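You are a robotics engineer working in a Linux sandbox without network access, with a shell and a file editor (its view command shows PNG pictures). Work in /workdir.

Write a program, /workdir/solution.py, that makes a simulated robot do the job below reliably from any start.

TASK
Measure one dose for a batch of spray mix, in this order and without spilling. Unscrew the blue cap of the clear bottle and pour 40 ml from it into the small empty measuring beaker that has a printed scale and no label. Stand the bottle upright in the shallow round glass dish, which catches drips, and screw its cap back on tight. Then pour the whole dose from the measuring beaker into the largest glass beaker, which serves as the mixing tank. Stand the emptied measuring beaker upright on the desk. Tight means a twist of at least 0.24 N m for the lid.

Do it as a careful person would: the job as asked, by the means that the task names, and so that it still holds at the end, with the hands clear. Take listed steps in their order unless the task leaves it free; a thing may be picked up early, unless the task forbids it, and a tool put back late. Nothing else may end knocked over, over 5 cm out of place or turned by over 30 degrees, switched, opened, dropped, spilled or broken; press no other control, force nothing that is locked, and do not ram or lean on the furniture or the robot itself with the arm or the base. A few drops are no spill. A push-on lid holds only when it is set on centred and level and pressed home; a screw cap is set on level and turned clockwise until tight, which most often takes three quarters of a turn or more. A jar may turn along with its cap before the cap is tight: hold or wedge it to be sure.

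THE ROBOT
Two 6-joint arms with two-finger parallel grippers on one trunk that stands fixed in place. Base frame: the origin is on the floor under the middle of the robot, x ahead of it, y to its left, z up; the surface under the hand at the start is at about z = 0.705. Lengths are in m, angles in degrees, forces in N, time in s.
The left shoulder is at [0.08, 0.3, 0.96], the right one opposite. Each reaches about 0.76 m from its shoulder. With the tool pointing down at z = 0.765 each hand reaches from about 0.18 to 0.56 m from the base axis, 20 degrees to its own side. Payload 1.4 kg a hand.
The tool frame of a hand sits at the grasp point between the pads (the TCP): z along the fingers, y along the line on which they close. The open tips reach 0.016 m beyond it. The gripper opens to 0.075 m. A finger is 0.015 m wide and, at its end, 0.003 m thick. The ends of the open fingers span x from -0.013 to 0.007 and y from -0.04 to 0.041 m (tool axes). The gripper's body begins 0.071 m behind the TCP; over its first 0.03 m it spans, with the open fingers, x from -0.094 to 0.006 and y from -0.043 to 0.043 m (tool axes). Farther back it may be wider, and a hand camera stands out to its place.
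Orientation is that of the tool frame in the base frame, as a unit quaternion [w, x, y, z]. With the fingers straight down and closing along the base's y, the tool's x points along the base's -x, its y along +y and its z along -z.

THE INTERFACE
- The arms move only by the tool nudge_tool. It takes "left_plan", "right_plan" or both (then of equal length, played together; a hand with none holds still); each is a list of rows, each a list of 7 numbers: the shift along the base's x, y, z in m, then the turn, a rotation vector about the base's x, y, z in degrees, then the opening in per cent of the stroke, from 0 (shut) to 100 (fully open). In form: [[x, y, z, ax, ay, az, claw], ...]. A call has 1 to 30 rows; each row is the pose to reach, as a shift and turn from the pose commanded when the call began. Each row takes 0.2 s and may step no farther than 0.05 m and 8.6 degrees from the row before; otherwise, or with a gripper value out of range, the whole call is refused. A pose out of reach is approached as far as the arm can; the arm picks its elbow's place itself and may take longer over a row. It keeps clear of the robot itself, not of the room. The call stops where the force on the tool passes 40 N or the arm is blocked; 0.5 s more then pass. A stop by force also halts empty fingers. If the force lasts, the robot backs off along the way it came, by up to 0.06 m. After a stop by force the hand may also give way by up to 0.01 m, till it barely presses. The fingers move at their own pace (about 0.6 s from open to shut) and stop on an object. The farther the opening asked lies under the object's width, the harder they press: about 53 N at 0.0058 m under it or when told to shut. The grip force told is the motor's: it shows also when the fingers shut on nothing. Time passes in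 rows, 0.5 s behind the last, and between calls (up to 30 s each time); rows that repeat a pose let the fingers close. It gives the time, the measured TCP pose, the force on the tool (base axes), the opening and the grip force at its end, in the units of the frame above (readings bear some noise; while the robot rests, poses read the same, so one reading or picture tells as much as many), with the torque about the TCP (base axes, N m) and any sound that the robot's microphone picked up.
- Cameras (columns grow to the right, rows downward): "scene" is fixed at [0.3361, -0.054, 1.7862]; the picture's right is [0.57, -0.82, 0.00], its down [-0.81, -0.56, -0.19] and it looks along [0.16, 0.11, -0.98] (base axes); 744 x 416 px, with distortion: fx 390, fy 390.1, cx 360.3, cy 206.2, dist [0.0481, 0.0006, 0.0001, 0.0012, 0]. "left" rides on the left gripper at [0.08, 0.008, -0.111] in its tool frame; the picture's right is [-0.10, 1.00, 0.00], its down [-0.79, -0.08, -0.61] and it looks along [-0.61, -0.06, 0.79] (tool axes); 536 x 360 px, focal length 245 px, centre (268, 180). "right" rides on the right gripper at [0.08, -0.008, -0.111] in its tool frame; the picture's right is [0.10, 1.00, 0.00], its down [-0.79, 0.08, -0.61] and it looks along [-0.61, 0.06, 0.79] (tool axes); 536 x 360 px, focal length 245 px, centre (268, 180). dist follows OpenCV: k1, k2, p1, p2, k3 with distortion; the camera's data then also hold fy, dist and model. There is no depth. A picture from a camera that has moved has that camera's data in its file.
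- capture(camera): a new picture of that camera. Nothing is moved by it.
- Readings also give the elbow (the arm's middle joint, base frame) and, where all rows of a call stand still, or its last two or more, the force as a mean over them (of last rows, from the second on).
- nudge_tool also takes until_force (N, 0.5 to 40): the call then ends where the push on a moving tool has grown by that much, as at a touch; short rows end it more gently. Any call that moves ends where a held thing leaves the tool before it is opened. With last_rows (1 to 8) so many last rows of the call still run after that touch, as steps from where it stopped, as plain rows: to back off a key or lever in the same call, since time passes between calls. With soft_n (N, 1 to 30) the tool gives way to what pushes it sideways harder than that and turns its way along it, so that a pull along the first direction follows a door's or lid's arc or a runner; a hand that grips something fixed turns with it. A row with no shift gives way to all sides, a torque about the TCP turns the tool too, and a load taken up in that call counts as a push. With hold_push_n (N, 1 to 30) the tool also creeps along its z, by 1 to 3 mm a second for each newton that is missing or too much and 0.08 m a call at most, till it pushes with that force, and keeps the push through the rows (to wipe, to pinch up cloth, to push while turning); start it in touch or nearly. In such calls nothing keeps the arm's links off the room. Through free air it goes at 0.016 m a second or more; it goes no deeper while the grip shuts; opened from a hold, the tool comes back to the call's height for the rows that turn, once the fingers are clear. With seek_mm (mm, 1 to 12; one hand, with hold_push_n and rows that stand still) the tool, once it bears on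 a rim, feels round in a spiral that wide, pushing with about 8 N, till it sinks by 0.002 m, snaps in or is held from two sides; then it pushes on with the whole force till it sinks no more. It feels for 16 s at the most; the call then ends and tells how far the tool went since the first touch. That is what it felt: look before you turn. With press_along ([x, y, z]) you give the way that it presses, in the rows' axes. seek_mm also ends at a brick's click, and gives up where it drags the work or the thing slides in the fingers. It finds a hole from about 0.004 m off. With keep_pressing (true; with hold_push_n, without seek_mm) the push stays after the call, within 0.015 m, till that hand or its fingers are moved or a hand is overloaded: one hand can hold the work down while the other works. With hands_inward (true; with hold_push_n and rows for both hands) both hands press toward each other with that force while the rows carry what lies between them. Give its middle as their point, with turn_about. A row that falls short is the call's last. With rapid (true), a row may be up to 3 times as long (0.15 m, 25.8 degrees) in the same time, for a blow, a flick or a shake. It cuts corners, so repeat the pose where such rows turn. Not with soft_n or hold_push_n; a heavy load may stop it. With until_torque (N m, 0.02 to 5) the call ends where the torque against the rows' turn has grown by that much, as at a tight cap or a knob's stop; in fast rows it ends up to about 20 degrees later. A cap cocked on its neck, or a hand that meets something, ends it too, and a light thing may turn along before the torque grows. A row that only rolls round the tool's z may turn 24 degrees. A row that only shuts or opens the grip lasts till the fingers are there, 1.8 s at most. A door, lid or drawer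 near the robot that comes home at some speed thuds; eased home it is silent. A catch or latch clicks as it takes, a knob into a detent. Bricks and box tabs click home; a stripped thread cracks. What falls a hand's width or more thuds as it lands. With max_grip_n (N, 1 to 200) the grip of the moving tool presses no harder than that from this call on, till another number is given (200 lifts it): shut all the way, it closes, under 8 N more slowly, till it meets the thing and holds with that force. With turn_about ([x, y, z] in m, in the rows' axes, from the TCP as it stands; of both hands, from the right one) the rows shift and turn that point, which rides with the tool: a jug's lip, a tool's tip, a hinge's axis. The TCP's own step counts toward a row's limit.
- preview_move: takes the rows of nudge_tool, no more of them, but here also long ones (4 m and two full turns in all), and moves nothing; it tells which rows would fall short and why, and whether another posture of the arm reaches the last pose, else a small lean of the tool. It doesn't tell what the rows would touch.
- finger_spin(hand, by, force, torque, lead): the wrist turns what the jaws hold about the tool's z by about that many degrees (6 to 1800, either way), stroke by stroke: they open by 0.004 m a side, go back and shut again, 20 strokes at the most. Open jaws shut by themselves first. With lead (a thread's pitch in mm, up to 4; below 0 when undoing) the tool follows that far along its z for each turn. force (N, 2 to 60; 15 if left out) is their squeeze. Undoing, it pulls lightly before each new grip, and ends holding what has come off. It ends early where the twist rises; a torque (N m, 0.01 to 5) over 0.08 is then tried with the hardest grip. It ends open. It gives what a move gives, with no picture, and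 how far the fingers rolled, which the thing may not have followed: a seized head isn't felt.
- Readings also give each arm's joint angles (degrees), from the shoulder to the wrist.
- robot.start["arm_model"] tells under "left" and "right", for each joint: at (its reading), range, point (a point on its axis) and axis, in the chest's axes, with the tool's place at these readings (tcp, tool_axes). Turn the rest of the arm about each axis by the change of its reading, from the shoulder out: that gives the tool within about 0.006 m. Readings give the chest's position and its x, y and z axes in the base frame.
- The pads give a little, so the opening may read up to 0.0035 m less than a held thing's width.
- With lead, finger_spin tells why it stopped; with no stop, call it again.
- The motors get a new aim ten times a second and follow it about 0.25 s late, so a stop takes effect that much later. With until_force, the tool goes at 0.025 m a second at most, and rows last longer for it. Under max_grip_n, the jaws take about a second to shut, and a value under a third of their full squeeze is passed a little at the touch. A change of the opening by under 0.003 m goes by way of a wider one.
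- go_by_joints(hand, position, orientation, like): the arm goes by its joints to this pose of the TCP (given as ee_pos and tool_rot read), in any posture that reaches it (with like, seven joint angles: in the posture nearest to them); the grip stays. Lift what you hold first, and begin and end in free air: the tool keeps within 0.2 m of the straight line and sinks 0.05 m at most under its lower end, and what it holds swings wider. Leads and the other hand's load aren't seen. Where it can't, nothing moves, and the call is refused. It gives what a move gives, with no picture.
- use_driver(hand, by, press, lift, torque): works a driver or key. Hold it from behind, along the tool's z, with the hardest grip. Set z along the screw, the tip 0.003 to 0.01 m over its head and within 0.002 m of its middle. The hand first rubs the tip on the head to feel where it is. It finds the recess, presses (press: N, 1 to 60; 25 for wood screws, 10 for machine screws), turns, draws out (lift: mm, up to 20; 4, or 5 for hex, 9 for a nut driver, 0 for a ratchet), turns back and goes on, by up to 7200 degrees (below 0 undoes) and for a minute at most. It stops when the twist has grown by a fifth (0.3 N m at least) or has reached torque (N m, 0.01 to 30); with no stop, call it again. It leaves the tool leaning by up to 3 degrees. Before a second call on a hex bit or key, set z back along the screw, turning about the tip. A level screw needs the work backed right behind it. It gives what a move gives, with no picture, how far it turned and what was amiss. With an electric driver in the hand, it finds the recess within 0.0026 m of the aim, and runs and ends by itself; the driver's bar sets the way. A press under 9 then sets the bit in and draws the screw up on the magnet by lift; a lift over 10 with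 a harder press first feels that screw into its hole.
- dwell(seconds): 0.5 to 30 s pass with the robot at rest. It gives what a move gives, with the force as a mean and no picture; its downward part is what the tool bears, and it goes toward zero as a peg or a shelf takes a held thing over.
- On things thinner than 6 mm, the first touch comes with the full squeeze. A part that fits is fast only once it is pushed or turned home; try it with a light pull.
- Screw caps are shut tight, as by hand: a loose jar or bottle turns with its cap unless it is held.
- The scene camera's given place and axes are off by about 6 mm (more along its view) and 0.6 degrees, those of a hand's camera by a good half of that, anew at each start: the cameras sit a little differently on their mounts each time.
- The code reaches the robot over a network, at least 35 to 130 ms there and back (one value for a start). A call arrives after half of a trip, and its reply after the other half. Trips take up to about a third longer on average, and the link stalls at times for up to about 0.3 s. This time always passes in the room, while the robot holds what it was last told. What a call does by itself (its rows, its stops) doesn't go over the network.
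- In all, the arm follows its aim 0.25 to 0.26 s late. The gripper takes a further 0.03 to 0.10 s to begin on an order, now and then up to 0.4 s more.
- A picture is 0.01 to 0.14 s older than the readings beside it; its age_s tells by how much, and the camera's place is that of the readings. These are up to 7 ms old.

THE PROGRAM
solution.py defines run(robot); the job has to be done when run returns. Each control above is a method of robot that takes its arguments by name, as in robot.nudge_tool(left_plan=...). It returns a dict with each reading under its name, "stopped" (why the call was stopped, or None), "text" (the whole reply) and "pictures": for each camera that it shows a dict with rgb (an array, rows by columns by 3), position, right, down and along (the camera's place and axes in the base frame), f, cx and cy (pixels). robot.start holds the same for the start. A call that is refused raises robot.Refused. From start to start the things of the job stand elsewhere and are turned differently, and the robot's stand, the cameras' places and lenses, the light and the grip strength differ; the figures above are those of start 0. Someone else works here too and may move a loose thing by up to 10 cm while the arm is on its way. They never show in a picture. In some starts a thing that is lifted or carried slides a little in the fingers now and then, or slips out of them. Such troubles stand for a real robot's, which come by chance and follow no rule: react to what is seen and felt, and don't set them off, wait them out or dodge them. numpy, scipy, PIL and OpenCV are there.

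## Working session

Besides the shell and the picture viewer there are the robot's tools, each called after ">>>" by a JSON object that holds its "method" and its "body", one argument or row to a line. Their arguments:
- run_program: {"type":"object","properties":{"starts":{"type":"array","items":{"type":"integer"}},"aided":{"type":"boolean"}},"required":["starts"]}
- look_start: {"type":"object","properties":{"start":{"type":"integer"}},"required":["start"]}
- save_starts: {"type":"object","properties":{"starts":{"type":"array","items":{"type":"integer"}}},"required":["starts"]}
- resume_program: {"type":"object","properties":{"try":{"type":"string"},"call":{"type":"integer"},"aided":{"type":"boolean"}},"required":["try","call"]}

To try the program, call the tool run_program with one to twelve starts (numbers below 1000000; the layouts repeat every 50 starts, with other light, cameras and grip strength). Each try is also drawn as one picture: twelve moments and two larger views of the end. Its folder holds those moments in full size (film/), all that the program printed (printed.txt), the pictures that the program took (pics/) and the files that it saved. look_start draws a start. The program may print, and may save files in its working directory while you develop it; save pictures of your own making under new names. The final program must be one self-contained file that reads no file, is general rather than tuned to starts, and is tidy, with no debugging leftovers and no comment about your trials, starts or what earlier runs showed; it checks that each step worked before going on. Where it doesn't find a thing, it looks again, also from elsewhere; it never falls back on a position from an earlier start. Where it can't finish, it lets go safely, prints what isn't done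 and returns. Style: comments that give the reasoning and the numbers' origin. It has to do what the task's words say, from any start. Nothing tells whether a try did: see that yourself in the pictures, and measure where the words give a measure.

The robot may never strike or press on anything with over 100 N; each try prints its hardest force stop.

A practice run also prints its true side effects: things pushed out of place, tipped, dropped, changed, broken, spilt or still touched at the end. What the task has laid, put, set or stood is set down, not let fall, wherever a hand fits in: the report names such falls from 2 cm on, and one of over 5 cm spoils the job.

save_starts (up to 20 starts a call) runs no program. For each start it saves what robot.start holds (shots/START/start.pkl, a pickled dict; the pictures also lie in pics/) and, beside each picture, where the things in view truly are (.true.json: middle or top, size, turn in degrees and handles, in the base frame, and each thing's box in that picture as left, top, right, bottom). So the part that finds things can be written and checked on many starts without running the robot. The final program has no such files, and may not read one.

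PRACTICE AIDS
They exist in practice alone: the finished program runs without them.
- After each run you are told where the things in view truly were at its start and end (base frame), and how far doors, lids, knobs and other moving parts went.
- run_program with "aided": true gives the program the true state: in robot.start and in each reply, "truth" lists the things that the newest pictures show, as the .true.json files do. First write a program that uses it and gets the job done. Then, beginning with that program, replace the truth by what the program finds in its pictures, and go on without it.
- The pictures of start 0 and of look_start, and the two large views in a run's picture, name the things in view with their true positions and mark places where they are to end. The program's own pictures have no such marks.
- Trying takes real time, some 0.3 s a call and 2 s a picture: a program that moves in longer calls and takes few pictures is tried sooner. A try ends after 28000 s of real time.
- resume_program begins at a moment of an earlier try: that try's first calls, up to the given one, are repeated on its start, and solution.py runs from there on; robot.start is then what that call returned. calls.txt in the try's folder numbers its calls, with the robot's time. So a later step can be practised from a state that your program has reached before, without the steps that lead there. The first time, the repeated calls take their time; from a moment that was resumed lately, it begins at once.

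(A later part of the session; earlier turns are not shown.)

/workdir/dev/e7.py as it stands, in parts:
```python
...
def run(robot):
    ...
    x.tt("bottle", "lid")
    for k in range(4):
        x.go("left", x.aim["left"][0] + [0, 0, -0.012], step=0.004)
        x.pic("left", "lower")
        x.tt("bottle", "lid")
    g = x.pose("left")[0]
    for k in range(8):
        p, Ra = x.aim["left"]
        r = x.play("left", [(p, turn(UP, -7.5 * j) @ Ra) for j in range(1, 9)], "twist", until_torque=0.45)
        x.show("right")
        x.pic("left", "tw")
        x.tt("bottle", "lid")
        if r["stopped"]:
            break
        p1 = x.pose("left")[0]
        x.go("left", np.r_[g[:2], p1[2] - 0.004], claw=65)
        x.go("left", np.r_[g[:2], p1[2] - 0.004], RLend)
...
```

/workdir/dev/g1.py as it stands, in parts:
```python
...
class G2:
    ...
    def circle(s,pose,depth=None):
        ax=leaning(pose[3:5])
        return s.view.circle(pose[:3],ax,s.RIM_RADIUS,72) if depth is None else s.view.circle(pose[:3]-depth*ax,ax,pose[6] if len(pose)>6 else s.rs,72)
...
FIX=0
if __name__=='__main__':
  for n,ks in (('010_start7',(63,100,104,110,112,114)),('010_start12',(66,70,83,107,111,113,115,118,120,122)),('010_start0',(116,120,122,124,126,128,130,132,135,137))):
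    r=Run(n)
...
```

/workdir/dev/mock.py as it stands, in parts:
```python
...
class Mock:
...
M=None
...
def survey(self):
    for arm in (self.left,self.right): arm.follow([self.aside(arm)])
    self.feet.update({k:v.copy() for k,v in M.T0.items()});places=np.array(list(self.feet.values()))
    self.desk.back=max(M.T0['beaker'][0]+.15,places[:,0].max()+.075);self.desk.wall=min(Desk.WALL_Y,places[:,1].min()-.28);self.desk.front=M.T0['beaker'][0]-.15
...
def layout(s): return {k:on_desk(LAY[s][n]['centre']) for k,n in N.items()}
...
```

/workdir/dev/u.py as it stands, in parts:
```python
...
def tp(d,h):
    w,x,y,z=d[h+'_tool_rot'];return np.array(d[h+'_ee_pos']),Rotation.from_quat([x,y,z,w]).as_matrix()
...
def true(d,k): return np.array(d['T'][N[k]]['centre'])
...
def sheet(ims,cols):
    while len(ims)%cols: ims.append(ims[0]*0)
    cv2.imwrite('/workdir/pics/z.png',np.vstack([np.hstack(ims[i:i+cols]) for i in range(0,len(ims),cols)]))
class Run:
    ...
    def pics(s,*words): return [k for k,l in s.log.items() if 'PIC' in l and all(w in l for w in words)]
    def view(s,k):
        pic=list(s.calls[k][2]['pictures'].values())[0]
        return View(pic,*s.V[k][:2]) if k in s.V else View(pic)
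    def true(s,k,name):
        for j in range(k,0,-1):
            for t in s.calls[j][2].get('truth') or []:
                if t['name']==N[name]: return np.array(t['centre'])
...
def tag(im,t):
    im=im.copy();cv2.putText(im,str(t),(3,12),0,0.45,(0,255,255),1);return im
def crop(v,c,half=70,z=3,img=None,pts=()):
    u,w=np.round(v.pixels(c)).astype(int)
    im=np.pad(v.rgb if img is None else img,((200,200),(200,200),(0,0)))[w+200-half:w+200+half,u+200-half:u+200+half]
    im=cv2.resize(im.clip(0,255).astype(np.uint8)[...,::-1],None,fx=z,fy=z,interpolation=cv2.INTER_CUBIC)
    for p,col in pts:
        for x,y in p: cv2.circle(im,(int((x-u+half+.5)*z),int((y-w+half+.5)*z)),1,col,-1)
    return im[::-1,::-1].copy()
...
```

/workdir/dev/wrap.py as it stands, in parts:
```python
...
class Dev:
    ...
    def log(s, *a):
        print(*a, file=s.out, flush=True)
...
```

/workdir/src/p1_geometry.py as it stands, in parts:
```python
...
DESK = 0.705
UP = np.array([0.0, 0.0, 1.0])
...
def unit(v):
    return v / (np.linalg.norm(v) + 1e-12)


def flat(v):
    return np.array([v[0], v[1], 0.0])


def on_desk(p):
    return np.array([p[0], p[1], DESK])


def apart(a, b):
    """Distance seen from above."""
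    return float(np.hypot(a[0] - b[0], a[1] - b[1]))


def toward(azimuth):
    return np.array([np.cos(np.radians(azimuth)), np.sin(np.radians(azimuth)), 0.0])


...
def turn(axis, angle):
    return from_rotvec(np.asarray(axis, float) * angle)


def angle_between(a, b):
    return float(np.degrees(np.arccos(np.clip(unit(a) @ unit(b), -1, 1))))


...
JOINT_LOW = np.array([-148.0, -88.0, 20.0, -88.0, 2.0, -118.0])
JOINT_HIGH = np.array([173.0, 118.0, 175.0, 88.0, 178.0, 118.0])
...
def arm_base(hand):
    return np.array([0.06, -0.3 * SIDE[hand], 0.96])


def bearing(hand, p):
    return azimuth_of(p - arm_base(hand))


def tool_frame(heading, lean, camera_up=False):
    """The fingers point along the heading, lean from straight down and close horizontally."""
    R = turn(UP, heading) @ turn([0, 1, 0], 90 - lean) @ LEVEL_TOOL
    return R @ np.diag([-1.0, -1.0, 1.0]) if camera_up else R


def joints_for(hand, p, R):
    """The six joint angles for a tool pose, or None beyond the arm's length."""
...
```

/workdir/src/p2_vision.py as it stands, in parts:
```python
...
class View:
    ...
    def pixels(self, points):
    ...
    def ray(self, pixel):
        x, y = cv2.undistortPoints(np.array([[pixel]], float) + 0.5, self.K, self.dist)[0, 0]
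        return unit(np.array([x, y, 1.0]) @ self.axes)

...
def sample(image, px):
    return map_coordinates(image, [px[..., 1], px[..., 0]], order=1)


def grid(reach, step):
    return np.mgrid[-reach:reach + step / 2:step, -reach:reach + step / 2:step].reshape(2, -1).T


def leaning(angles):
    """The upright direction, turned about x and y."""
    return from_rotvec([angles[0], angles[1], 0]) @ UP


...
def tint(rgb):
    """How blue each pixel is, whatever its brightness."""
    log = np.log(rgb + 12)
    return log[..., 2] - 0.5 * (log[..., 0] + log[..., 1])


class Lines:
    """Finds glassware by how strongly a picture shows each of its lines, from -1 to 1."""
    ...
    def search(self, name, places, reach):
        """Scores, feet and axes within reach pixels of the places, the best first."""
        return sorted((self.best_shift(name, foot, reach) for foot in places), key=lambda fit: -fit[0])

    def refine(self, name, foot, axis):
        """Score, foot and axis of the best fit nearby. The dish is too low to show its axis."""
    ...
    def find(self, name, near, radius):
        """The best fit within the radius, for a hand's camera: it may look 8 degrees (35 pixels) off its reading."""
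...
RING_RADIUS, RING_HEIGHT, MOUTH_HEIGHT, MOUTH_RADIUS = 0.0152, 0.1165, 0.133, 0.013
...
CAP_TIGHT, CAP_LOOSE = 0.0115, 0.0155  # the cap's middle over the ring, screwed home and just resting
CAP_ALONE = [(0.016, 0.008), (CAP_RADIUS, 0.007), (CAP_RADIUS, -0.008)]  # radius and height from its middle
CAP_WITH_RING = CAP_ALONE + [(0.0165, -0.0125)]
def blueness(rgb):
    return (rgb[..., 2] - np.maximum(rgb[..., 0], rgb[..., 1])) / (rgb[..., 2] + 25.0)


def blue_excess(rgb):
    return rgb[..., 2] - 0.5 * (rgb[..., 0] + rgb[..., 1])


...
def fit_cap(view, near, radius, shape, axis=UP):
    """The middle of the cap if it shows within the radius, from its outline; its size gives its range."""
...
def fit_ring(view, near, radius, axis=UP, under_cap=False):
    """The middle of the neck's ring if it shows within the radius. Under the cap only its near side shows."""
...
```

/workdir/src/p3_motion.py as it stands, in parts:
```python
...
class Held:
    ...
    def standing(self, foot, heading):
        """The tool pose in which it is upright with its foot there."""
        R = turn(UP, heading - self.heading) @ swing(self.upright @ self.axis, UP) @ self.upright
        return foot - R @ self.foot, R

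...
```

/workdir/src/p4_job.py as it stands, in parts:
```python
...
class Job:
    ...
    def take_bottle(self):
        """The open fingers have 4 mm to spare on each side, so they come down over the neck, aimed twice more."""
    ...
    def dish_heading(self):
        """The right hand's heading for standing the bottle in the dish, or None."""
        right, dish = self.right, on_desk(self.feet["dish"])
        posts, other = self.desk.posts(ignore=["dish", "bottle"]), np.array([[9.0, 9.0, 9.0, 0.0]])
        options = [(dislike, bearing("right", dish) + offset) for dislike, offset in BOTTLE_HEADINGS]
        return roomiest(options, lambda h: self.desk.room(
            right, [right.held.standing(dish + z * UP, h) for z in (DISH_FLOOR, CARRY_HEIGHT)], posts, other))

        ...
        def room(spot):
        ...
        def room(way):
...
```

```bash
cd /workdir/dev; cat > g2.py <<'E'
from g1 import *
def wet(v0,v,g):
    # high-passed change on the beaker's floor and lower half
    a,b=(np.log(x.rgb.mean(2)+12) for x in (v0,v));d=b-a;d=cv2.GaussianBlur(d,(0,0),.7)-cv2.GaussianBlur(d,(0,0),3)
    ax=leaning(g.p0[3:5]);pts=np.vstack([circle(g.p0[:3]-dep*ax,ax,r,24) for dep in (.068,.064,.06) for r in (.005,.01,.015,.02)])
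    x=sample(d,v.pixels(pts));lg=np.log(v.rgb+12)-np.log(v0.rgb+12)
    px=v.pixels(pts)
    return np.mean(np.abs(x)),np.median(sample(lg[...,0],px))-np.median(lg[...,0]),np.median(sample(tint(v.rgb)-tint(v0.rgb),px))
for n in ('010_start7','010_start12','010_start0'):
    r=Run(n);ks=r.pics('meter');kr=r.pics('pour_dose>check_bottle')[0];axis=r.V[kr][3][2];v0=r.view(ks[0]-2);prev=v0
    sc,f,ax=Lines(v0).find('beaker',on_desk(r.true(ks[0],'beaker')),.02);print(n);t00=None
    for k in ks:
        d=r.calls[k-1][2];p,R=tp(d,'right');v=r.view(k);g=G2(v,*Lines(v).refine('beaker',f,ax)[1:])
        tt=[t['tilt'] for t in d['truth'] if 'bottle' in t['name']]
        vol=49+(42.97-(g.p[5]+g.p[6]-.0234)*1000)*1.76
        print(k,'t%.1f read %.2f true %s'%(d['time'],angle_between(R@axis,UP),tt[:1]),'V %.1f rs %.1f'%(vol,g.p[6]*1000) if g.sc>.45 else '-','wet %.3f %.3f %.3f'%wet(v0,v,g),'prev %.3f'%wet(prev,v,g)[0]);prev=v
E
python g2.py
```

```text
010_start7
78 t87.0 read 74.52 true [75] - wet 0.004 -0.002 0.000 prev 0.004
80 t88.6 read 75.77 true [76] - wet 0.005 -0.000 0.001 prev 0.004
82 t90.1 read 77.57 true [78] - wet 0.008 0.002 0.001 prev 0.006
84 t91.7 read 78.87 true [79] - wet 0.009 0.003 0.001 prev 0.005
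86 t93.2 read 80.19 true [81] - wet 0.010 0.007 0.001 prev 0.004
88 t94.7 read 82.36 true [83] - wet 0.011 0.009 0.002 prev 0.005
90 t96.2 read 83.59 true [84] - wet 0.012 0.011 0.002 prev 0.004
92 t97.8 read 84.85 true [85] - wet 0.015 0.014 0.003 prev 0.005
94 t99.3 read 86.24 true [87] - wet 0.020 0.019 0.007 prev 0.009
96 t100.8 read 88.02 true [88] - wet 0.028 0.025 0.022 prev 0.032
98 t102.4 read 89.37 true [90] - wet 0.026 0.013 0.023 prev 0.031
100 t103.9 read 91.12 true [92] - wet 0.038 0.003 0.026 prev 0.039
102 t105.5 read 91.10 true [91] - wet 0.040 -0.004 0.027 prev 0.045
104 t107.1 read 91.10 true [91] - wet 0.042 -0.011 0.031 prev 0.027
106 t108.7 read 91.07 true [92] - wet 0.042 -0.004 0.034 prev 0.016
108 t110.4 read 91.15 true [92] - wet 0.038 -0.017 0.033 prev 0.014
110 t111.9 read 91.32 true [92] - wet 0.043 -0.019 0.034 prev 0.012
112 t113.5 read 92.68 true [93] - wet 0.042 -0.013 0.033 prev 0.017
114 t116.6 read 85.49 true [86] V 48.8 rs 23.5 wet 0.041 -0.090 0.045 prev 0.025
010_start12
85 t98.3 read 77.46 true [76] - wet 0.005 0.003 0.002 prev 0.005
87 t99.8 read 78.92 true [78] - wet 0.006 0.004 0.001 prev 0.004
89 t101.3 read 80.23 true [79] - wet 0.008 0.008 0.003 prev 0.004
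91 t102.8 read 81.90 true [81] - wet 0.009 0.006 0.002 prev 0.003
93 t104.3 read 83.25 true [82] - wet 0.010 0.007 0.003 prev 0.004
95 t105.8 read 85.26 true [84] - wet 0.012 0.009 0.003 prev 0.004
97 t107.3 read 86.11 true [85] - wet 0.013 0.014 0.004 prev 0.004
99 t108.8 read 88.02 true [87] - wet 0.021 0.012 0.007 prev 0.015
101 t110.3 read 89.31 true [88] - wet 0.058 0.009 0.017 prev 0.058
103 t111.8 read 90.93 true [90] - wet 0.051 -0.002 0.019 prev 0.070
105 t113.3 read 92.51 true [91] - wet 0.052 -0.013 0.021 prev 0.070
107 t114.8 read 94.04 true [93] - wet 0.069 -0.062 0.026 prev 0.064
109 t116.4 read 94.17 true [93] - wet 0.078 -0.070 0.030 prev 0.044
111 t118.0 read 94.12 true [93] - wet 0.073 -0.075 0.024 prev 0.035
113 t119.5 read 94.44 true [94] - wet 0.072 -0.072 0.026 prev 0.014
115 t122.7 read 87.85 true [87] V 52.9 rs 23.3 wet 0.073 -0.146 0.035 prev 0.032
118 t125.1 read 95.10 true [94] V 54.5 rs 24.8 wet 0.077 -0.122 0.034 prev 0.036
120 t126.6 read 96.71 true [96] V 59.8 rs 24.7 wet 0.073 -0.094 0.031 prev 0.039
122 t129.7 read 89.58 true [89] V 64.2 rs 23.2 wet 0.075 -0.118 0.027 prev 0.029
010_start0
96 t107.4 read 73.90 true [74] - wet 0.007 0.005 0.001 prev 0.007
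98 t109.0 read 75.92 true [76] - wet 0.007 0.001 0.001 prev 0.006
100 t110.7 read 77.09 true [78] - wet 0.007 0.003 0.003 prev 0.005
102 t112.3 read 78.59 true [79] - wet 0.011 0.009 0.003 prev 0.006
104 t113.9 read 80.47 true [81] - wet 0.011 0.009 0.003 prev 0.005
106 t115.6 read 81.66 true [82] - wet 0.012 0.009 0.003 prev 0.003
108 t117.2 read 82.95 true [84] - wet 0.015 0.013 0.003 prev 0.005
110 t118.9 read 84.74 true [85] - wet 0.017 0.015 0.004 prev 0.005
112 t120.6 read 86.19 true [87] - wet 0.027 0.015 0.005 prev 0.018
114 t122.2 read 87.71 true [88] - wet 0.054 0.003 0.015 prev 0.060
116 t123.9 read 89.75 true [90] - wet 0.045 -0.000 0.015 prev 0.055
118 t125.5 read 89.80 true [91] - wet 0.051 -0.036 0.015 prev 0.051
120 t127.2 read 89.32 true [90] - wet 0.057 -0.047 0.015 prev 0.040
122 t128.9 read 89.32 true [90] V 34.2 rs 23.6 wet 0.054 -0.134 0.032 prev 0.034
124 t130.6 read 90.16 true [91] V 36.1 rs 24.6 wet 0.065 -0.116 0.036 prev 0.049
126 t132.3 read 90.25 true [91] V 38.3 rs 24.4 wet 0.057 -0.120 0.031 prev 0.032
128 t134.0 read 90.25 true [91] V 39.8 rs 24.3 wet 0.061 -0.123 0.033 prev 0.022
130 t135.7 read 90.68 true [91] V 40.8 rs 24.5 wet 0.064 -0.118 0.031 prev 0.016
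132 t139.0 read 83.50 true [84] V 40.2 rs 23.4 wet 0.061 -0.149 0.032 prev 0.029
135 t141.7 read 90.65 true [92] V 41.2 rs 24.6 wet 0.061 -0.125 0.031 prev 0.034
137 t144.9 read 83.66 true [84] V 41.1 rs 23.5 wet 0.059 -0.149 0.030 prev 0.026
```

```bash
cd /workdir/dev; cat > m3.py <<'E'
from mock import *
import mock
for s in (9,14):
    T=layout(s);M=mock.M=Mock(T);M.T0=T;j=Job(M);j.survey()
    print(s,{k:np.round(v[:2],2) for k,v in T.items()},apart(T['dish'],arm_base('right')),j.desk.back)
    j.take_bottle();right=j.right;dish=T['dish'];print('dish heading',j.dish_heading(),bearing('right',dish))
    posts=j.desk.posts(ignore=['dish','bottle']);nb=np.array([[9,9,9,0.]])
    for o in range(40,111,10):
        pose=right.held.standing(dish+.004*UP,bearing('right',dish)+o);q=joints_for('right',*pose)
        print(o,None if q is None else np.round(q),[round(1000*j.desk.room(right,[right.held.standing(dish+z*UP,bearing('right',dish)+o)],posts,nb)) for z in (.004,.035)])
E
python m3.py
```

```text
9 {'beaker': array([ 0.5 , -0.07]), 'dish': array([ 0.62, -0.17]), 'tank': array([0.41, 0.04]), 'bottle': array([ 0.45, -0.29])} 0.5744423382725198 0.695
dish heading 80.87500155961247 12.875001559612475
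40 [  0.  63.  92. -16.  49. 144.] [-100, -100]
50 [ -2.  67.  80.   1.  42. 130.] [-100, -100]
60 [ -3.  74.  62.  24.  37. 115.] [13, 13]
70 None [-100, 16]
80 None [-100, -100]
90 None [-100, -100]
100 None [-100, -100]
110 None [-100, -100]
14 {'beaker': array([ 0.4 , -0.07]), 'dish': array([ 0.38, -0.19]), 'tank': array([0.32, 0.17]), 'bottle': array([ 0.36, -0.33])} 0.3399485255152609 0.55
dish heading 86.70143889898041 18.701438898980413
40 [ -7.  45. 150. -47.  41. 130.] [-100, -100]
50 [ -9.  44. 141. -22.  36. 112.] [24, 24]
60 [ -9.  46. 129.   2.  34.  94.] [48, 61]
70 [ -9.  50. 117.  24.  35.  76.] [48, 63]
80 [ -8.  56. 104.  43.  37.  62.] [48, 61]
90 [-6. 61. 92. 59. 41. 50.] [48, 60]
100 [-4. 67. 80. 72. 46. 41.] [43, 52]
110 [-2. 73. 68. 83. 51. 33.] [19, 8]
```

```bash
cd /workdir/dev; cat > m4.py <<'E'
from mock import *
print(sorted(round(apart(layout(s)['dish'],arm_base('right')),3) for s in range(20)))
print(sorted(round(apart(layout(s)['bottle'],arm_base('right')),3) for s in range(20)))
print([tuple(np.round((layout(s)['dish']-layout(s)['beaker'])[:2],2).tolist()) for s in range(20)])
for lean in (56,52,48,62):
  for z in (.07,.1):
    best=[]
    for o in range(40,80,1):
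        for d in np.arange(.7,.4,-.002):
            p=arm_base('right')*[1,1,0]+[d,0,DESK+z];q=joints_for('right',p+.003*toward(o),tool_frame(o,lean,True))
            if q is not None and np.min([q-JOINT_LOW,JOINT_HIGH-q])>1: best.append((round(d,3),o));break
    print(lean,z,max(best))
E
python m4.py
```

```text
[0.34, 0.364, 0.393, 0.413, 0.433, 0.447, 0.463, 0.464, 0.465, 0.467, 0.47, 0.47, 0.473, 0.482, 0.497, 0.498, 0.514, 0.521, 0.545, 0.574]
[0.245, 0.303, 0.307, 0.313, 0.319, 0.32, 0.322, 0.329, 0.33, 0.35, 0.357, 0.361, 0.364, 0.386, 0.417, 0.425, 0.431, 0.471, 0.472, 0.506]
[(0.09, -0.14), (0.07, -0.28), (0.07, -0.18), (0.07, -0.34), (0.07, -0.25), (0.07, -0.26), (0.04, -0.32), (-0.03, -0.3), (0.05, -0.35), (0.12, -0.1), (0.12, -0.1), (0.06, -0.23), (0.05, -0.11), (0.06, -0.15), (-0.02, -0.12), (0.07, -0.15), (0.03, -0.27), (0.06, -0.11), (0.06, -0.35), (0.09, -0.34)]
56 0.07 (np.float64(0.62), 60)
56 0.1 (np.float64(0.624), 60)
52 0.07 (np.float64(0.622), 59)
52 0.1 (np.float64(0.624), 59)
48 0.07 (np.float64(0.622), 58)
48 0.1 (np.float64(0.622), 58)
62 0.07 (np.float64(0.616), 62)
62 0.1 (np.float64(0.62), 62)
```

```bash
cd /workdir/dev; cat > v10.py <<'E'
from u import *
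for n in ('010_start0','010_start7','010_start12'):
    r=Run(n)
    for k in r.pics('reach_for_cap')+r.pics('uncap>regrip')[:2]:
        v=r.view(k);t=r.true(k,'cap');e=lambda x,o=0:None if x is None else (x+o*UP-t)*1000
        print(n[4:],k,'alone',e(fit_cap(v,t,.05,CAP_ALONE)),'with',e(fit_cap(v,t,.05,CAP_WITH_RING)),'ring',e(fit_ring(v,t-CAP_TIGHT*UP,.035,under_cap=True),CAP_TIGHT),e(fit_ring(v,t-CAP_TIGHT*UP+[0,.015,0],.035,under_cap=True),CAP_TIGHT))
r=Run('010_start12');v=r.view(66)
t=on_desk(r.true(66,'beaker'))
for reach in (35,45,55):
    L=Lines(v);F=L.search('beaker',[t+[x,y,0] for x,y in grid(.045,.015)],reach);print(reach,[round(float(L.refine('beaker',f,a)[0]),2) for s,f,a in F[:8]],F[0][0])
E
python v10.py
```

```text
start0 30 alone [  0.  -13.3   4.8] with [ 1.4 -9.3  5.4] ring [ -2.  -19.8   1.3] None
start0 32 alone None with [ -5.  -19.6   4.5] ring None None
start0 39 alone [ -0.1 -13.1   5.7] with [  0.8 -10.4   5.8] ring [ 2.5 -4.5  8.3] None
start0 42 alone [ -5.5 -19.    5.8] with [ -3.9 -16.5   5.6] ring None None
start0 49 alone [ -8.1 -18.7   7.1] with [ -3.5 -11.7   6.3] ring [-2.9 -6.1  6. ] [-0.5  0.2  6.5]
start0 56 alone [ -8.  -18.8   8. ] with [ -8.5 -19.9   8.3] ring [ -5.7 -12.2   5.9] [ -5.3 -11.2   6. ]
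start7 26 alone [ 1.4 -4.5  0.4] with [ 3.3 -1.5  1. ] ring [ 0.2 -7.3 -1.9] [ 1.6 -4.5 -0.3]
start7 28 alone [-2.9 -9.8  1.3] with [-1.4 -7.8  1. ] ring [ -5.4 -13.6  -1.2] [ -6.6 -15.1  -1.7]
start7 34 alone [ 1.2 -7.   2.6] with [ 1.6 -6.3  1.2] ring [ 1.9 -6.   1.2] [ 1.  -7.5  0.5]
start7 40 alone [ 1.4 -7.1  2.1] with [ 2.5 -5.6  0.5] ring [ 1.9 -6.4 -0.2] [ 1.5 -6.8 -0.3]
start12 29 alone [-6.1 -7.3 17.1] with None ring None None
start12 31 alone [-7.7 -7.8 14.5] with [-7.4 -7.4 13.9] ring None None
start12 38 alone [-7.8 -8.6 13.4] with [-7.2 -7.6 12.3] ring None None
start12 44 alone [-7.6 -8.4 14.5] with [-7.4 -8.1 12.4] ring [-8.  -9.7 11.6] None
35 [0.19, 0.24, 0.19, 0.3, 0.23, 0.17, 0.23, 0.31] 0.22027646
45 [0.3, 0.38, 0.56, 0.32, 0.3, 0.24, 0.19, 0.56] 0.3179978
55 [0.3, 0.3, 0.38, 0.39, 0.56, 0.32, 0.16, 0.56] 0.32149705
```

```bash
cd /workdir/dev; for s in 12 0; do echo; echo == $s; awk '/pour_dose/{exit} /uncap>twist/{f=1} f' ../runs/010_start$s/log.txt | grep "twist\|fit_ring\|pull_cap>shift" | sed -E 's/ near\([^)]*\)//; s/ (d|r|F|M)\([^)]*\)//g; s/uncap>//' | tr '\n' ' ' | cut -c1-1700; echo;  grep "off_seat\|seek_mm\|recap>twist" ../runs/010_start$s/log.txt | sed -E 's/ (d|r|F|M)\([^)]*\)//g; s/recap>//; s/(STOP:.{18}).*TXT[^|]*/\1/; s/hold_push.*-1\]//; s/until_torque=0.45//' | tr '\n' ' ' | cut -c1-1900; done; cat > v11.py <<'E'
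from u import *
ims=[]
for n in ('010_start12','010_start0'):
    r=Run(n);ks=r.pics('uncap>regrip')[:1]+r.pics('pull_cap')[:3]+r.pics('seat_cap')[-2:]
    for k in ks:
        v=r.view(k);p,R=r.V[k][2];ims.append(tag(crop(v,p-.012*UP,52,2),k))
sheet(ims,6)
E
python v11.py
```

```text
== 12
35 t38 twist L8 c0 ->(400,-114,852) o32.8  |L(407,-104,835) t2 y161     fit_ring -> (401.8,-112.5,834.9) 41 t45 twist L8 c0 ->(403,-116,856) o32.3  |L(409,-104,835) t2 y-139     fit_ring -> (402.0,-113.6,835.1) 47 t53 twist L8 c0 ->(403,-116,857) o32.1  |L(409,-104,836) t2 y-78     fit_ring -> (400.1,-115.2,833.7) 53 t61 twist L8 c0 ->(404,-118,856) o32.4  |L(409,-104,837) t2 y-18     fit_ring -> (402.9,-111.8,836.3) 59 t69 twist L8 c0 ->(404,-115,858) o32.6  |L(410,-103,837) t4 y43     fit_ring -> (402.1,-121.4,837.0) 61 t70 pull_cap>shift L5 c0 ->(402,-110,870) o32.4  |L(407,-98,849) t4 y43     fit_ring -> (400.9,-117.5,839.9) 64 t72 pull_cap>shift L2 c0 ->(384,-86,915) o32.4  |L(389,-76,894) t4 y43 

147 t158 seat_cap>off_seat>see_ring PIC left     off_seat (-4.9,-19.6,-21.1) 149 t158 seat_cap>off_seat>see_ring PIC left     off_seat (-5.0,4.4,-40.5) 151 t159 seat_cap>off_seat>see_ring PIC left     off_seat (-0.3,-1.0,-31.2) 153 t160 seat_cap>off_seat>see_ring PIC left     off_seat (1.5,-0.8,-22.0) 155 t161 seat_cap>off_seat>see_ring PIC left     off_seat (-0.5,1.7,-17.8) 157 t162 seat_cap>off_seat>see_ring PIC left     off_seat (1.6,-0.3,-11.5) 159 t163 seat_cap>off_seat>see_ring PIC left     off_seat (1.8,-0.3,-8.5) 161 t164 seat_cap>off_seat>see_ring PIC left     off_seat (1.3,0.4,-8.1) 163 t165 seat_cap>off_seat>see_ring PIC left     off_seat (0.2,1.4,-8.1) 165 t166 seat_cap>off_seat>see_ring PIC left     off_seat (-0.3,1.6,-9.3) 167 t166 seat_cap>off_seat>see_ring PIC left     off_seat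 (0.6,0.5,-8.4) 168 t185 seat_cap L3 c0 ->(392,-116,861) o32.4  TXT:the left tool went since the first touch: [0.001, 0.0002, -0.0003] |B(404,-104,776) t1 y87 |L(403,-105,841) t2 y45 169 t185 seat_cap>off_seat>see_ring PIC left     off_seat (5.6,-9.4,-1.7) 170 t187 twist L8 c0 ->(388,-112,858) o32.4  |B(401,-103,777) t4 y89 |L(397,-104,841) t5 y-15 177 t197 twist L8 c0 ->(407,-144,852) o31.7  |B(405,-112,779) t15 y81 |L(408,-130,844) t11 y-21 184 t206 twist L8 c0 ->(397,-137,843) o31.8  |B(404,-110,779) t15 y84 |D(406,-108,712) t0 y29 |L(402,-127,841) t15 y-73 191 t213 twist L15 c0 ->(411,-142,848) o32.0  STOP:stopped in row 3 ( 197 t222 twist L15 c0 ->(409,-142,848) o31.5  |B(413,-114,779) t14 y80 |L(413,-129,841) t14 y-137 202 t230 twist L15 c0 ->(408,-141,846) o32.0  |B(413,-113,779) t14 y80 |D(408,-107,712) t0 y29 |L(413,-128,840) t14 y165 209 t240 twist L15 c0 ->(411,-143,848) o32.1  STOP:stopped in row 10 |L(418,-133,840) t15 y130 216 t246 twist L15 c0 ->(415,-145,848) o32.1  STOP:stopped in row 3 ( 

== 0
46 t49 twist L8 c0 ->(435,-137,852) o32.3  |B(439,-114,773) t4 y167 |L(439,-118,836) t4 y-134     fit_ring -> (432.5,-133.3,829.8) 53 t58 twist L8 c0 ->(436,-136,854) o32.6  |B(441,-115,773) t5 y166 |L(442,-120,836) t5 y-76     fit_ring -> (430.6,-144.2,829.3) 60 t67 twist L8 c0 ->(426,-131,824) o31.8  |B(439,-116,775) t6 y166 |L(441,-122,839) t6 y-17     fit_ring -> (425.7,-148.2,829.1) 67 t76 twist L8 c0 ->(435,-145,842) o30.2  |B(440,-117,776) t6 y166 |L(440,-123,841) t6 y38     fit_ring -> (427.0,-129.2,830.6) 74 t85 twist L8 c0 ->(430,-128,861) o32.4  |L(434,-110,838) t4 y99     fit_ring -> (430.1,-126.9,835.9) 76 t87 pull_cap>shift L5 c0 ->(426,-123,879) o32.4  |B(436,-109,772) t2 y168 |L(429,-104,856) t5 y99     fit_ring -> (431.2,-126.1,836.9) 79 t89 pull_cap>shift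 L2 c0 ->(407,-100,919) o32.4  |L(408,-84,896) t4 y99 

167 t187 seat_cap>off_seat>see_ring PIC left     off_seat (5.0,-19.3,-24.7) 169 t188 seat_cap>off_seat>see_ring PIC left     off_seat (-3.3,0.3,-38.4) 171 t189 seat_cap>off_seat>see_ring PIC left     off_seat (0.7,-1.0,-28.2) 173 t190 seat_cap>off_seat>see_ring PIC left     off_seat (-1.9,1.7,-26.0) 175 t191 seat_cap>off_seat>see_ring PIC left     off_seat (-0.3,0.4,-16.2) 177 t192 seat_cap>off_seat>see_ring PIC left     off_seat (-0.1,0.3,-11.0) 178 t211 seat_cap L3 c0 ->(403,-140,863) o32.3  TXT:the left tool went since the first touch: [-0.0001, -0.0001, 0.0002] |B(409,-125,776) t1 y170 |L(408,-125,841) t1 y96 179 t211 seat_cap>off_seat>see_ring PIC left     off_seat (2.4,-6.4,-1.4) 180 t214 twist L8 c0 ->(395,-136,854) o32.3  |B(407,-122,777) t4 y171 |L(403,-120,841) t4 y37 187 t224 twist L8 c0 ->(405,-148,843) o29.9  STOP:stopped in row 7 (|B(406,-116,784) t5 y169 |D(401,-122,712) t0 y23 |L(412,-118,847) t5 y-15 194 t232 twist L8 c0 ->(406,-137,857) o32.1  |B(404,-116,786) t7 y170 |L(411,-119,849) t7 y-73 201 t241 twist L8 c0 ->(411,-151,873) o30.9  |B(404,-116,785) t8 y170 |L(411,-120,847) t8 y-132 207 t252 twist L15 c0 ->(408,-139,860) o32.0  STOP:stopped in row 12 |B(406,-115,787) t8 y170 |L(413,-120,848) t8 y-173 214 t260 twist L15 c0 ->(413,-141,865) o31.4  STOP:stopped in row 3 (|L(413,-119,845) t7 y-173 
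```

View /workdir/pics/z.png

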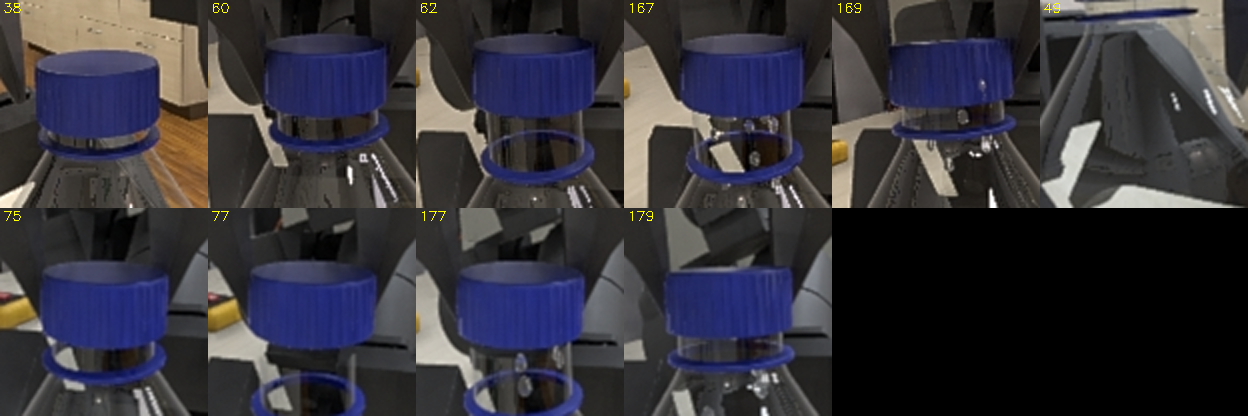

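```bash
cd /workdir/dev; cat > v12.py <<'E'
from u import *
for n in ('010_start0','010_start7','010_start12'):
    r=Run(n);print(n)
    for k in r.pics('uncap>regrip')[-1:]+r.pics('pull_cap')+r.pics('seat_cap')[1:-1][-4:]+r.pics('recap>regrip')[:3]:
        v=r.view(k);p,R=r.V[k][2];t=r.true(k,'cap');b=r.true(k,'bottle');h=unit(flat(R[:,2]));Q=np.array([h,np.cross(UP,h),UP])
        cap=fit_cap(v,p-.004*UP,.04,CAP_ALONE);near=(p if cap is None else cap)+np.r_[0,0,b[2]+.0505-t[2]]
        rs=[fit_ring(v,near+d*h,.012,under_cap=True) for d in (-.006,0,.006)];full=fit_ring(v,near,.012)
        f=lambda x:'None' if x is None else str(Q@(x-p)*1000)
        print(k,r.log[k].split()[2].split('>')[1],'true b-cap',Q@(b+.0505*UP-t)*1000,'cap',f(cap),'ring',f(rs[1]),[None if x is None else round(float(h@(x-p)*1000),1) for x in rs+[full]])
E
python v12.py
```

```text
010_start0
70 regrip_cap true b-cap [ -3.2  -0.2 -13.5] cap None ring None [None, None, None, None]
75 pull_cap true b-cap [  1.2   1.6 -15.5] cap [-4.1 -0.2 -8.8] ring [ -1.4   0.5 -25.3] [-1.3, -1.4, -1.5, -1.6]
77 pull_cap true b-cap [  8.2   2.7 -33.5] cap None ring [  5.7   2.  -41.9] [5.6, 5.7, 5.8, -1.7]
171 seat_cap true b-cap [  3.6  -0.  -46.5] cap [-4.2 -0.1 -8.6] ring [ -0.5   0.5 -53.5] [-0.1, -0.5, -0.5, -4.0]
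173 seat_cap true b-cap [  0.    0.  -43.5] cap [-5.1 -0.1 -8.5] ring [ -3.9  -0.1 -51.3] [-3.9, -3.9, -3.8, -7.2]
175 seat_cap true b-cap [  2.8   0.5 -34.5] cap [-4.1 -0.1 -8.7] ring [ -1.8   0.6 -41.7] [-1.8, -1.8, -1.8, -5.5]
177 seat_cap true b-cap [  3.6  -0.  -28.5] cap [-3.9 -0.1 -8.8] ring [ -1.4   0.6 -36.5] [-1.4, -1.4, -1.4, -5.9]
183 regrip_cap true b-cap [  1.6  -1.1 -13.5] cap None ring None [None, None, None, None]
190 regrip_cap true b-cap [ -2.8  -4.2 -13.5] cap [-16.    2.3  14.2] ring [-11.3   2.5  -0.5] [-11.3, -11.3, -11.1, -11.3]
197 regrip_cap true b-cap [ -5.   -3.9 -12.5] cap [ 1.6 -2.3  5.1] ring [  7.3  -3.  -10. ] [6.9, 7.3, 8.0, 7.3]
010_start7
52 regrip_cap true b-cap [ -0.4  -1.4 -13.5] cap [-1.9 -1.4 -8.4] ring [ -2.   -1.2 -23.7] [-1.8, -2.0, -2.1, -2.0]
56 pull_cap true b-cap [  0.    0.  -14.5] cap None ring [ -0.3  -0.3 -18. ] [0.0, -0.3, -0.6, -0.3]
58 pull_cap true b-cap [  3.6   0.3 -27.5] cap [-1.7 -0.6 -1.8] ring [  0.2   1.3 -29.9] [0.2, 0.2, 0.3, 0.2]
144 seat_cap true b-cap [ -2.7  -0.7 -49.5] cap [-0.8 -0.6 -2.7] ring [ -6.1   0.7 -50.3] [-6.1, -6.1, -6.0, -5.5]
146 seat_cap true b-cap [  3.2   1.7 -40.5] cap [-1.7 -0.6 -2.2] ring [ -1.7   2.6 -41.6] [-1.8, -1.7, -1.7, -1.2]
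148 seat_cap true b-cap [  4.5  -0.2 -33.5] cap [-2.2 -0.5 -1.9] ring [  1.3   0.5 -34.9] [1.3, 1.3, 1.3, 1.5]
150 seat_cap true b-cap [  4.   -1.1 -27.5] cap [-1.8 -0.6 -2. ] ring [ -0.   -0.3 -28.4] [0.0, -0.0, -0.0, 1.6]
156 regrip_cap true b-cap [ -0.5  -0.9 -13.5] cap None ring [ 5.2 -4.9 -9.4] [5.6, 5.2, 5.0, 5.2]
163 regrip_cap true b-cap [ -1.4  -0.4 -13.5] cap [ 0.7 -1.5  5.7] ring [ 3.8 -2.  -8.2] [4.2, 3.8, 3.5, 3.8]
170 regrip_cap true b-cap [ -2.2   0.1 -12.5] cap [ 0.1 -1.7  5.5] ring [-0.  -1.7 -6.9] [0.0, -0.0, 0.3, -0.0]
010_start12
56 regrip_cap true b-cap [ -1.8  -0.8 -14.5] cap [-3.9  1.3 -4.7] ring [ -5.    1.8 -19.5] [-4.9, -5.0, -5.1, -5.0]
60 pull_cap true b-cap [ -0.8   0.6 -14.5] cap [-0.7 -4.6 -3.6] ring [  4.8  -5.1 -21.3] [4.8, 4.8, 4.7, 4.8]
62 pull_cap true b-cap [  4.7   1.6 -26.5] cap [ 0.9 -4.9 -3.8] ring [  6.2  -5.  -30.6] [6.1, 6.2, 6.2, 0.8]
161 seat_cap true b-cap [  3.4   1.3 -25.5] cap [ 0.6 -5.  -3.9] ring [  5.2  -3.8 -29.4] [5.4, 5.2, 5.1, 1.4]
163 seat_cap true b-cap [  2.    1.  -25.5] cap [ 0.1 -5.  -3.7] ring [  3.7  -4.1 -29.5] [3.8, 3.7, 3.7, 0.1]
165 seat_cap true b-cap [  2.    1.1 -26.5] cap [ 2.9 -5.5 -4.7] ring [  3.4  -4.3 -30.6] [3.4, 3.4, 3.4, -2.0]
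167 seat_cap true b-cap [  2.8   0.5 -25.5] cap [ 3.1 -5.5 -4.6] ring [  4.7  -4.3 -29.7] [4.7, 4.7, 4.7, -1.4]
173 regrip_cap true b-cap [ -1.5  -3.9 -13.5] cap None ring None [None, None, None, None]
180 regrip_cap true b-cap [-15.1   6.  -12.5] cap [ 6.9 -7.2 13.2] ring None [None, None, None, None]
187 regrip_cap true b-cap [-14.    7.8 -11.5] cap [ 9.4 -2.2 17.1] ring None [None, None, None, None]
```

```bash
cd /workdir/dev; cat > r1.py <<'E'
from u import *
RO,TH=.0168,.0016
def fit_ring2(view, near, radius, axis=UP, under_cap=False):
    blue = np.clip(blue_excess(view.rgb), 0, None) * (blueness(view.rgb) > 0.08)
    scale = view.scale(near)
    width = max(3.5, 0.0032 * scale)
    offsets = circle(np.zeros(3), axis, 1.0)
    shown = offsets @ unit(flat(view.position - near)) > (-0.3 if under_cap else -2)
    px, normal = (part[shown] for part in view.circle(near, axis, RING_RADIUS))
    smooth = cv2.GaussianBlur(blue, (0, 0), 0.25 * width)
    shifts = grid(int(radius * scale), max(1, int(0.35 * width)))
    line = [sample(smooth, shifts[:, None] + px + k * width * normal) for k in (-1, 0, 1)]
    shift = shifts[np.tanh((line[1] - np.maximum(line[0], line[2])).clip(0) / 15).sum(1).argmax()]
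    start = view.position + view.ray(view.pixels(near) + shift) * np.linalg.norm(near - view.position)
    across=unit(np.cross(axis,near-view.position));fit=np.r_[start,0.]
    def edge(v):
        a=turn(across,v[3]);px=[view.pixels(v[:3]+(RO*offsets+z*axis)@a.T) for z in (-TH/2,TH/2)]
        m=(px[0]+px[1])/2;al=np.roll(m,-1,0)-np.roll(m,1,0);n=np.c_[al[:,1],-al[:,0]]/np.linalg.norm(al,axis=1,keepdims=True)
        n*=np.sign(((m-m.mean(0))*n).sum())
        return m+n*np.abs(((px[0]-m)*n).sum(1))[:,None],n
    steps=np.linspace(-1.1*width,.9*width,25);ex=blue_excess(view.rgb)
    for _ in range(6):
        px,normal=edge(fit)
        prof=sample(ex,px[:,None]+steps[:,None]*normal[:,None]);bl=sample(blue,px[:,None]+steps[:,None]*normal[:,None])
        top=bl.argmax(1);peak=prof[np.arange(48),top];out=prof[:,-3:].mean(1)
        seen=shown&(bl.max(1)>14)&(bl[:,-1]<.5*bl.max(1))&(peak-out>14)
        if seen.sum()<12: return None
        share=np.clip((prof-out[:,None])/np.maximum(peak-out,1)[:,None],0,1);share[np.arange(25)<top[:,None]]=1
        off=steps[0]+(steps[1]-steps[0])*(np.minimum.accumulate(share,1).sum(1)-.5)
        target=(px+normal*off[:,None])[seen]
        res=least_squares(lambda v:np.r_[((edge(v)[0][seen]-target)*normal[seen]).sum(1),(v[:3]-fit[:3])/.01,v[3]/12],fit,loss='cauchy',f_scale=.115*width,x_scale=[.001]*3+[1])
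        fit=res.x
    share=np.sum(np.abs(res.fun[:-4])<.25*width)/shown.sum()
    fit_ring2.info=(fit[3],share)
    return fit[:3] if share>.45 else None
if __name__=='__main__':
  for n in ('010_start0','010_start7','010_start12'):
    r=Run(n);print(n)
    for k in r.pics('uncap>regrip')[-2:]+r.pics('pull_cap')+r.pics('seat_cap')[1:][-4:]:
        v=r.view(k);p,R=r.V[k][2];t=r.true(k,'cap');b=r.true(k,'bottle');h=unit(flat(R[:,2]));Q=np.array([h,np.cross(UP,h),UP])
        cap=fit_cap(v,p-.004*UP,.04,CAP_ALONE);near=(p-.006*UP if cap is None else cap)+np.r_[0,0,b[2]+.0505-t[2]]
        x=fit_ring2(v,near,.012,under_cap=True);tr=Q@(b+.0505*UP-t)*1000
        print(k,r.log[k].split()[2].split('>')[1],tr,None if x is None else (Q@(x-p)*1000,'minus truth',Q@(x-p)*1000-tr,np.array(fit_ring2.info)))
E
python r1.py
```

```text
010_start0
63 regrip_cap [ -3.3  -2.4 -13.5] None
70 regrip_cap [ -3.2  -0.2 -13.5] None
75 pull_cap [  1.2   1.6 -15.5] (array([ -4.3,   0.6, -23. ]), 'minus truth', array([-5.4, -1. , -7.5]), array([-5.9,  1. ]))
77 pull_cap [  8.2   2.7 -33.5] (array([  4.6,   2.2, -39.9]), 'minus truth', array([-3.6, -0.6, -6.4]), array([-6.8,  1. ]))
173 seat_cap [  0.    0.  -43.5] (array([ -3.1,  -0.2, -50.9]), 'minus truth', array([-3.1, -0.2, -7.4]), array([-4.,  1.]))
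175 seat_cap [  2.8   0.5 -34.5] (array([ -0.7,   0.4, -41.5]), 'minus truth', array([-3.5, -0.1, -7. ]), array([-4.,  1.]))
177 seat_cap [  3.6  -0.  -28.5] (array([ -0.6,   0.4, -36.2]), 'minus truth', array([-4.2,  0.5, -7.7]), array([-3.9,  1. ]))
179 seat_cap [  0.6   0.8 -14.5] (array([ -2.3,  -0.1, -24.1]), 'minus truth', array([-2.8, -0.9, -9.6]), array([-2.8,  1. ]))
010_start7
46 regrip_cap [  0.    0.  -13.5] (array([  0.4,  -1.1, -24. ]), 'minus truth', array([  0.4,  -1.1, -10.5]), array([3.9, 1. ]))
52 regrip_cap [ -0.4  -1.4 -13.5] (array([ -4.3,  -1.1, -23.7]), 'minus truth', array([ -4. ,   0.3, -10.2]), array([3.6, 1. ]))
56 pull_cap [  0.    0.  -14.5] (array([ -1.2,  -0.2, -18.3]), 'minus truth', array([-1.2, -0.2, -3.8]), array([1.3, 1. ]))
58 pull_cap [  3.6   0.3 -27.5] (array([  1.2,   1.2, -30.1]), 'minus truth', array([-2.4,  0.8, -2.6]), array([-1.3,  1. ]))
146 seat_cap [  3.2   1.7 -40.5] (array([ -1.6,   2.4, -41.3]), 'minus truth', array([-4.8,  0.7, -0.8]), array([-1.8,  0.9]))
148 seat_cap [  4.5  -0.2 -33.5] (array([  2. ,   0.4, -35. ]), 'minus truth', array([-2.5,  0.6, -1.5]), array([-1.4,  1. ]))
150 seat_cap [  4.   -1.1 -27.5] (array([  0.7,  -0.4, -28.8]), 'minus truth', array([-3.3,  0.7, -1.3]), array([0.2, 1. ]))
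152 seat_cap [  0.4  -1.4 -14.5] (array([ -1. ,  -0.3, -17.9]), 'minus truth', array([-1.4,  1.1, -3.4]), array([0.7, 1. ]))
010_start12
50 regrip_cap [ -0.9  -0.4 -13.5] (array([  1.2,  -1.3, -23.2]), 'minus truth', array([ 2.2, -0.9, -9.7]), array([0.1, 0.9]))
56 regrip_cap [ -1.8  -0.8 -14.5] (array([ -2.7,   1.5, -20.3]), 'minus truth', array([-0.9,  2.3, -5.8]), array([-0.5,  0.9]))
60 pull_cap [ -0.8   0.6 -14.5] (array([  0.4,  -4.9, -19. ]), 'minus truth', array([ 1.3, -5.5, -4.5]), array([-4.2,  1. ]))
62 pull_cap [  4.7   1.6 -26.5] (array([  6.5,  -5.3, -29.7]), 'minus truth', array([ 1.8, -6.9, -3.2]), array([-5.6,  1. ]))
163 seat_cap [  2.    1.  -25.5] (array([  2.3,  -4.2, -28.1]), 'minus truth', array([ 0.3, -5.3, -2.6]), array([-4.3,  1. ]))
165 seat_cap [  2.    1.1 -26.5] (array([  0.9,  -4.4, -28.6]), 'minus truth', array([-1. , -5.5, -2.1]), array([-5.1,  1. ]))
167 seat_cap [  2.8   0.5 -25.5] (array([  2.4,  -4.3, -27.8]), 'minus truth', array([-0.4, -4.8, -2.3]), array([-5.1,  1. ]))
169 seat_cap [ -0.2   1.4 -14.5] (array([  1. ,  -4.9, -18.9]), 'minus truth', array([ 1.2, -6.3, -4.4]), array([-2.6,  1. ]))
```

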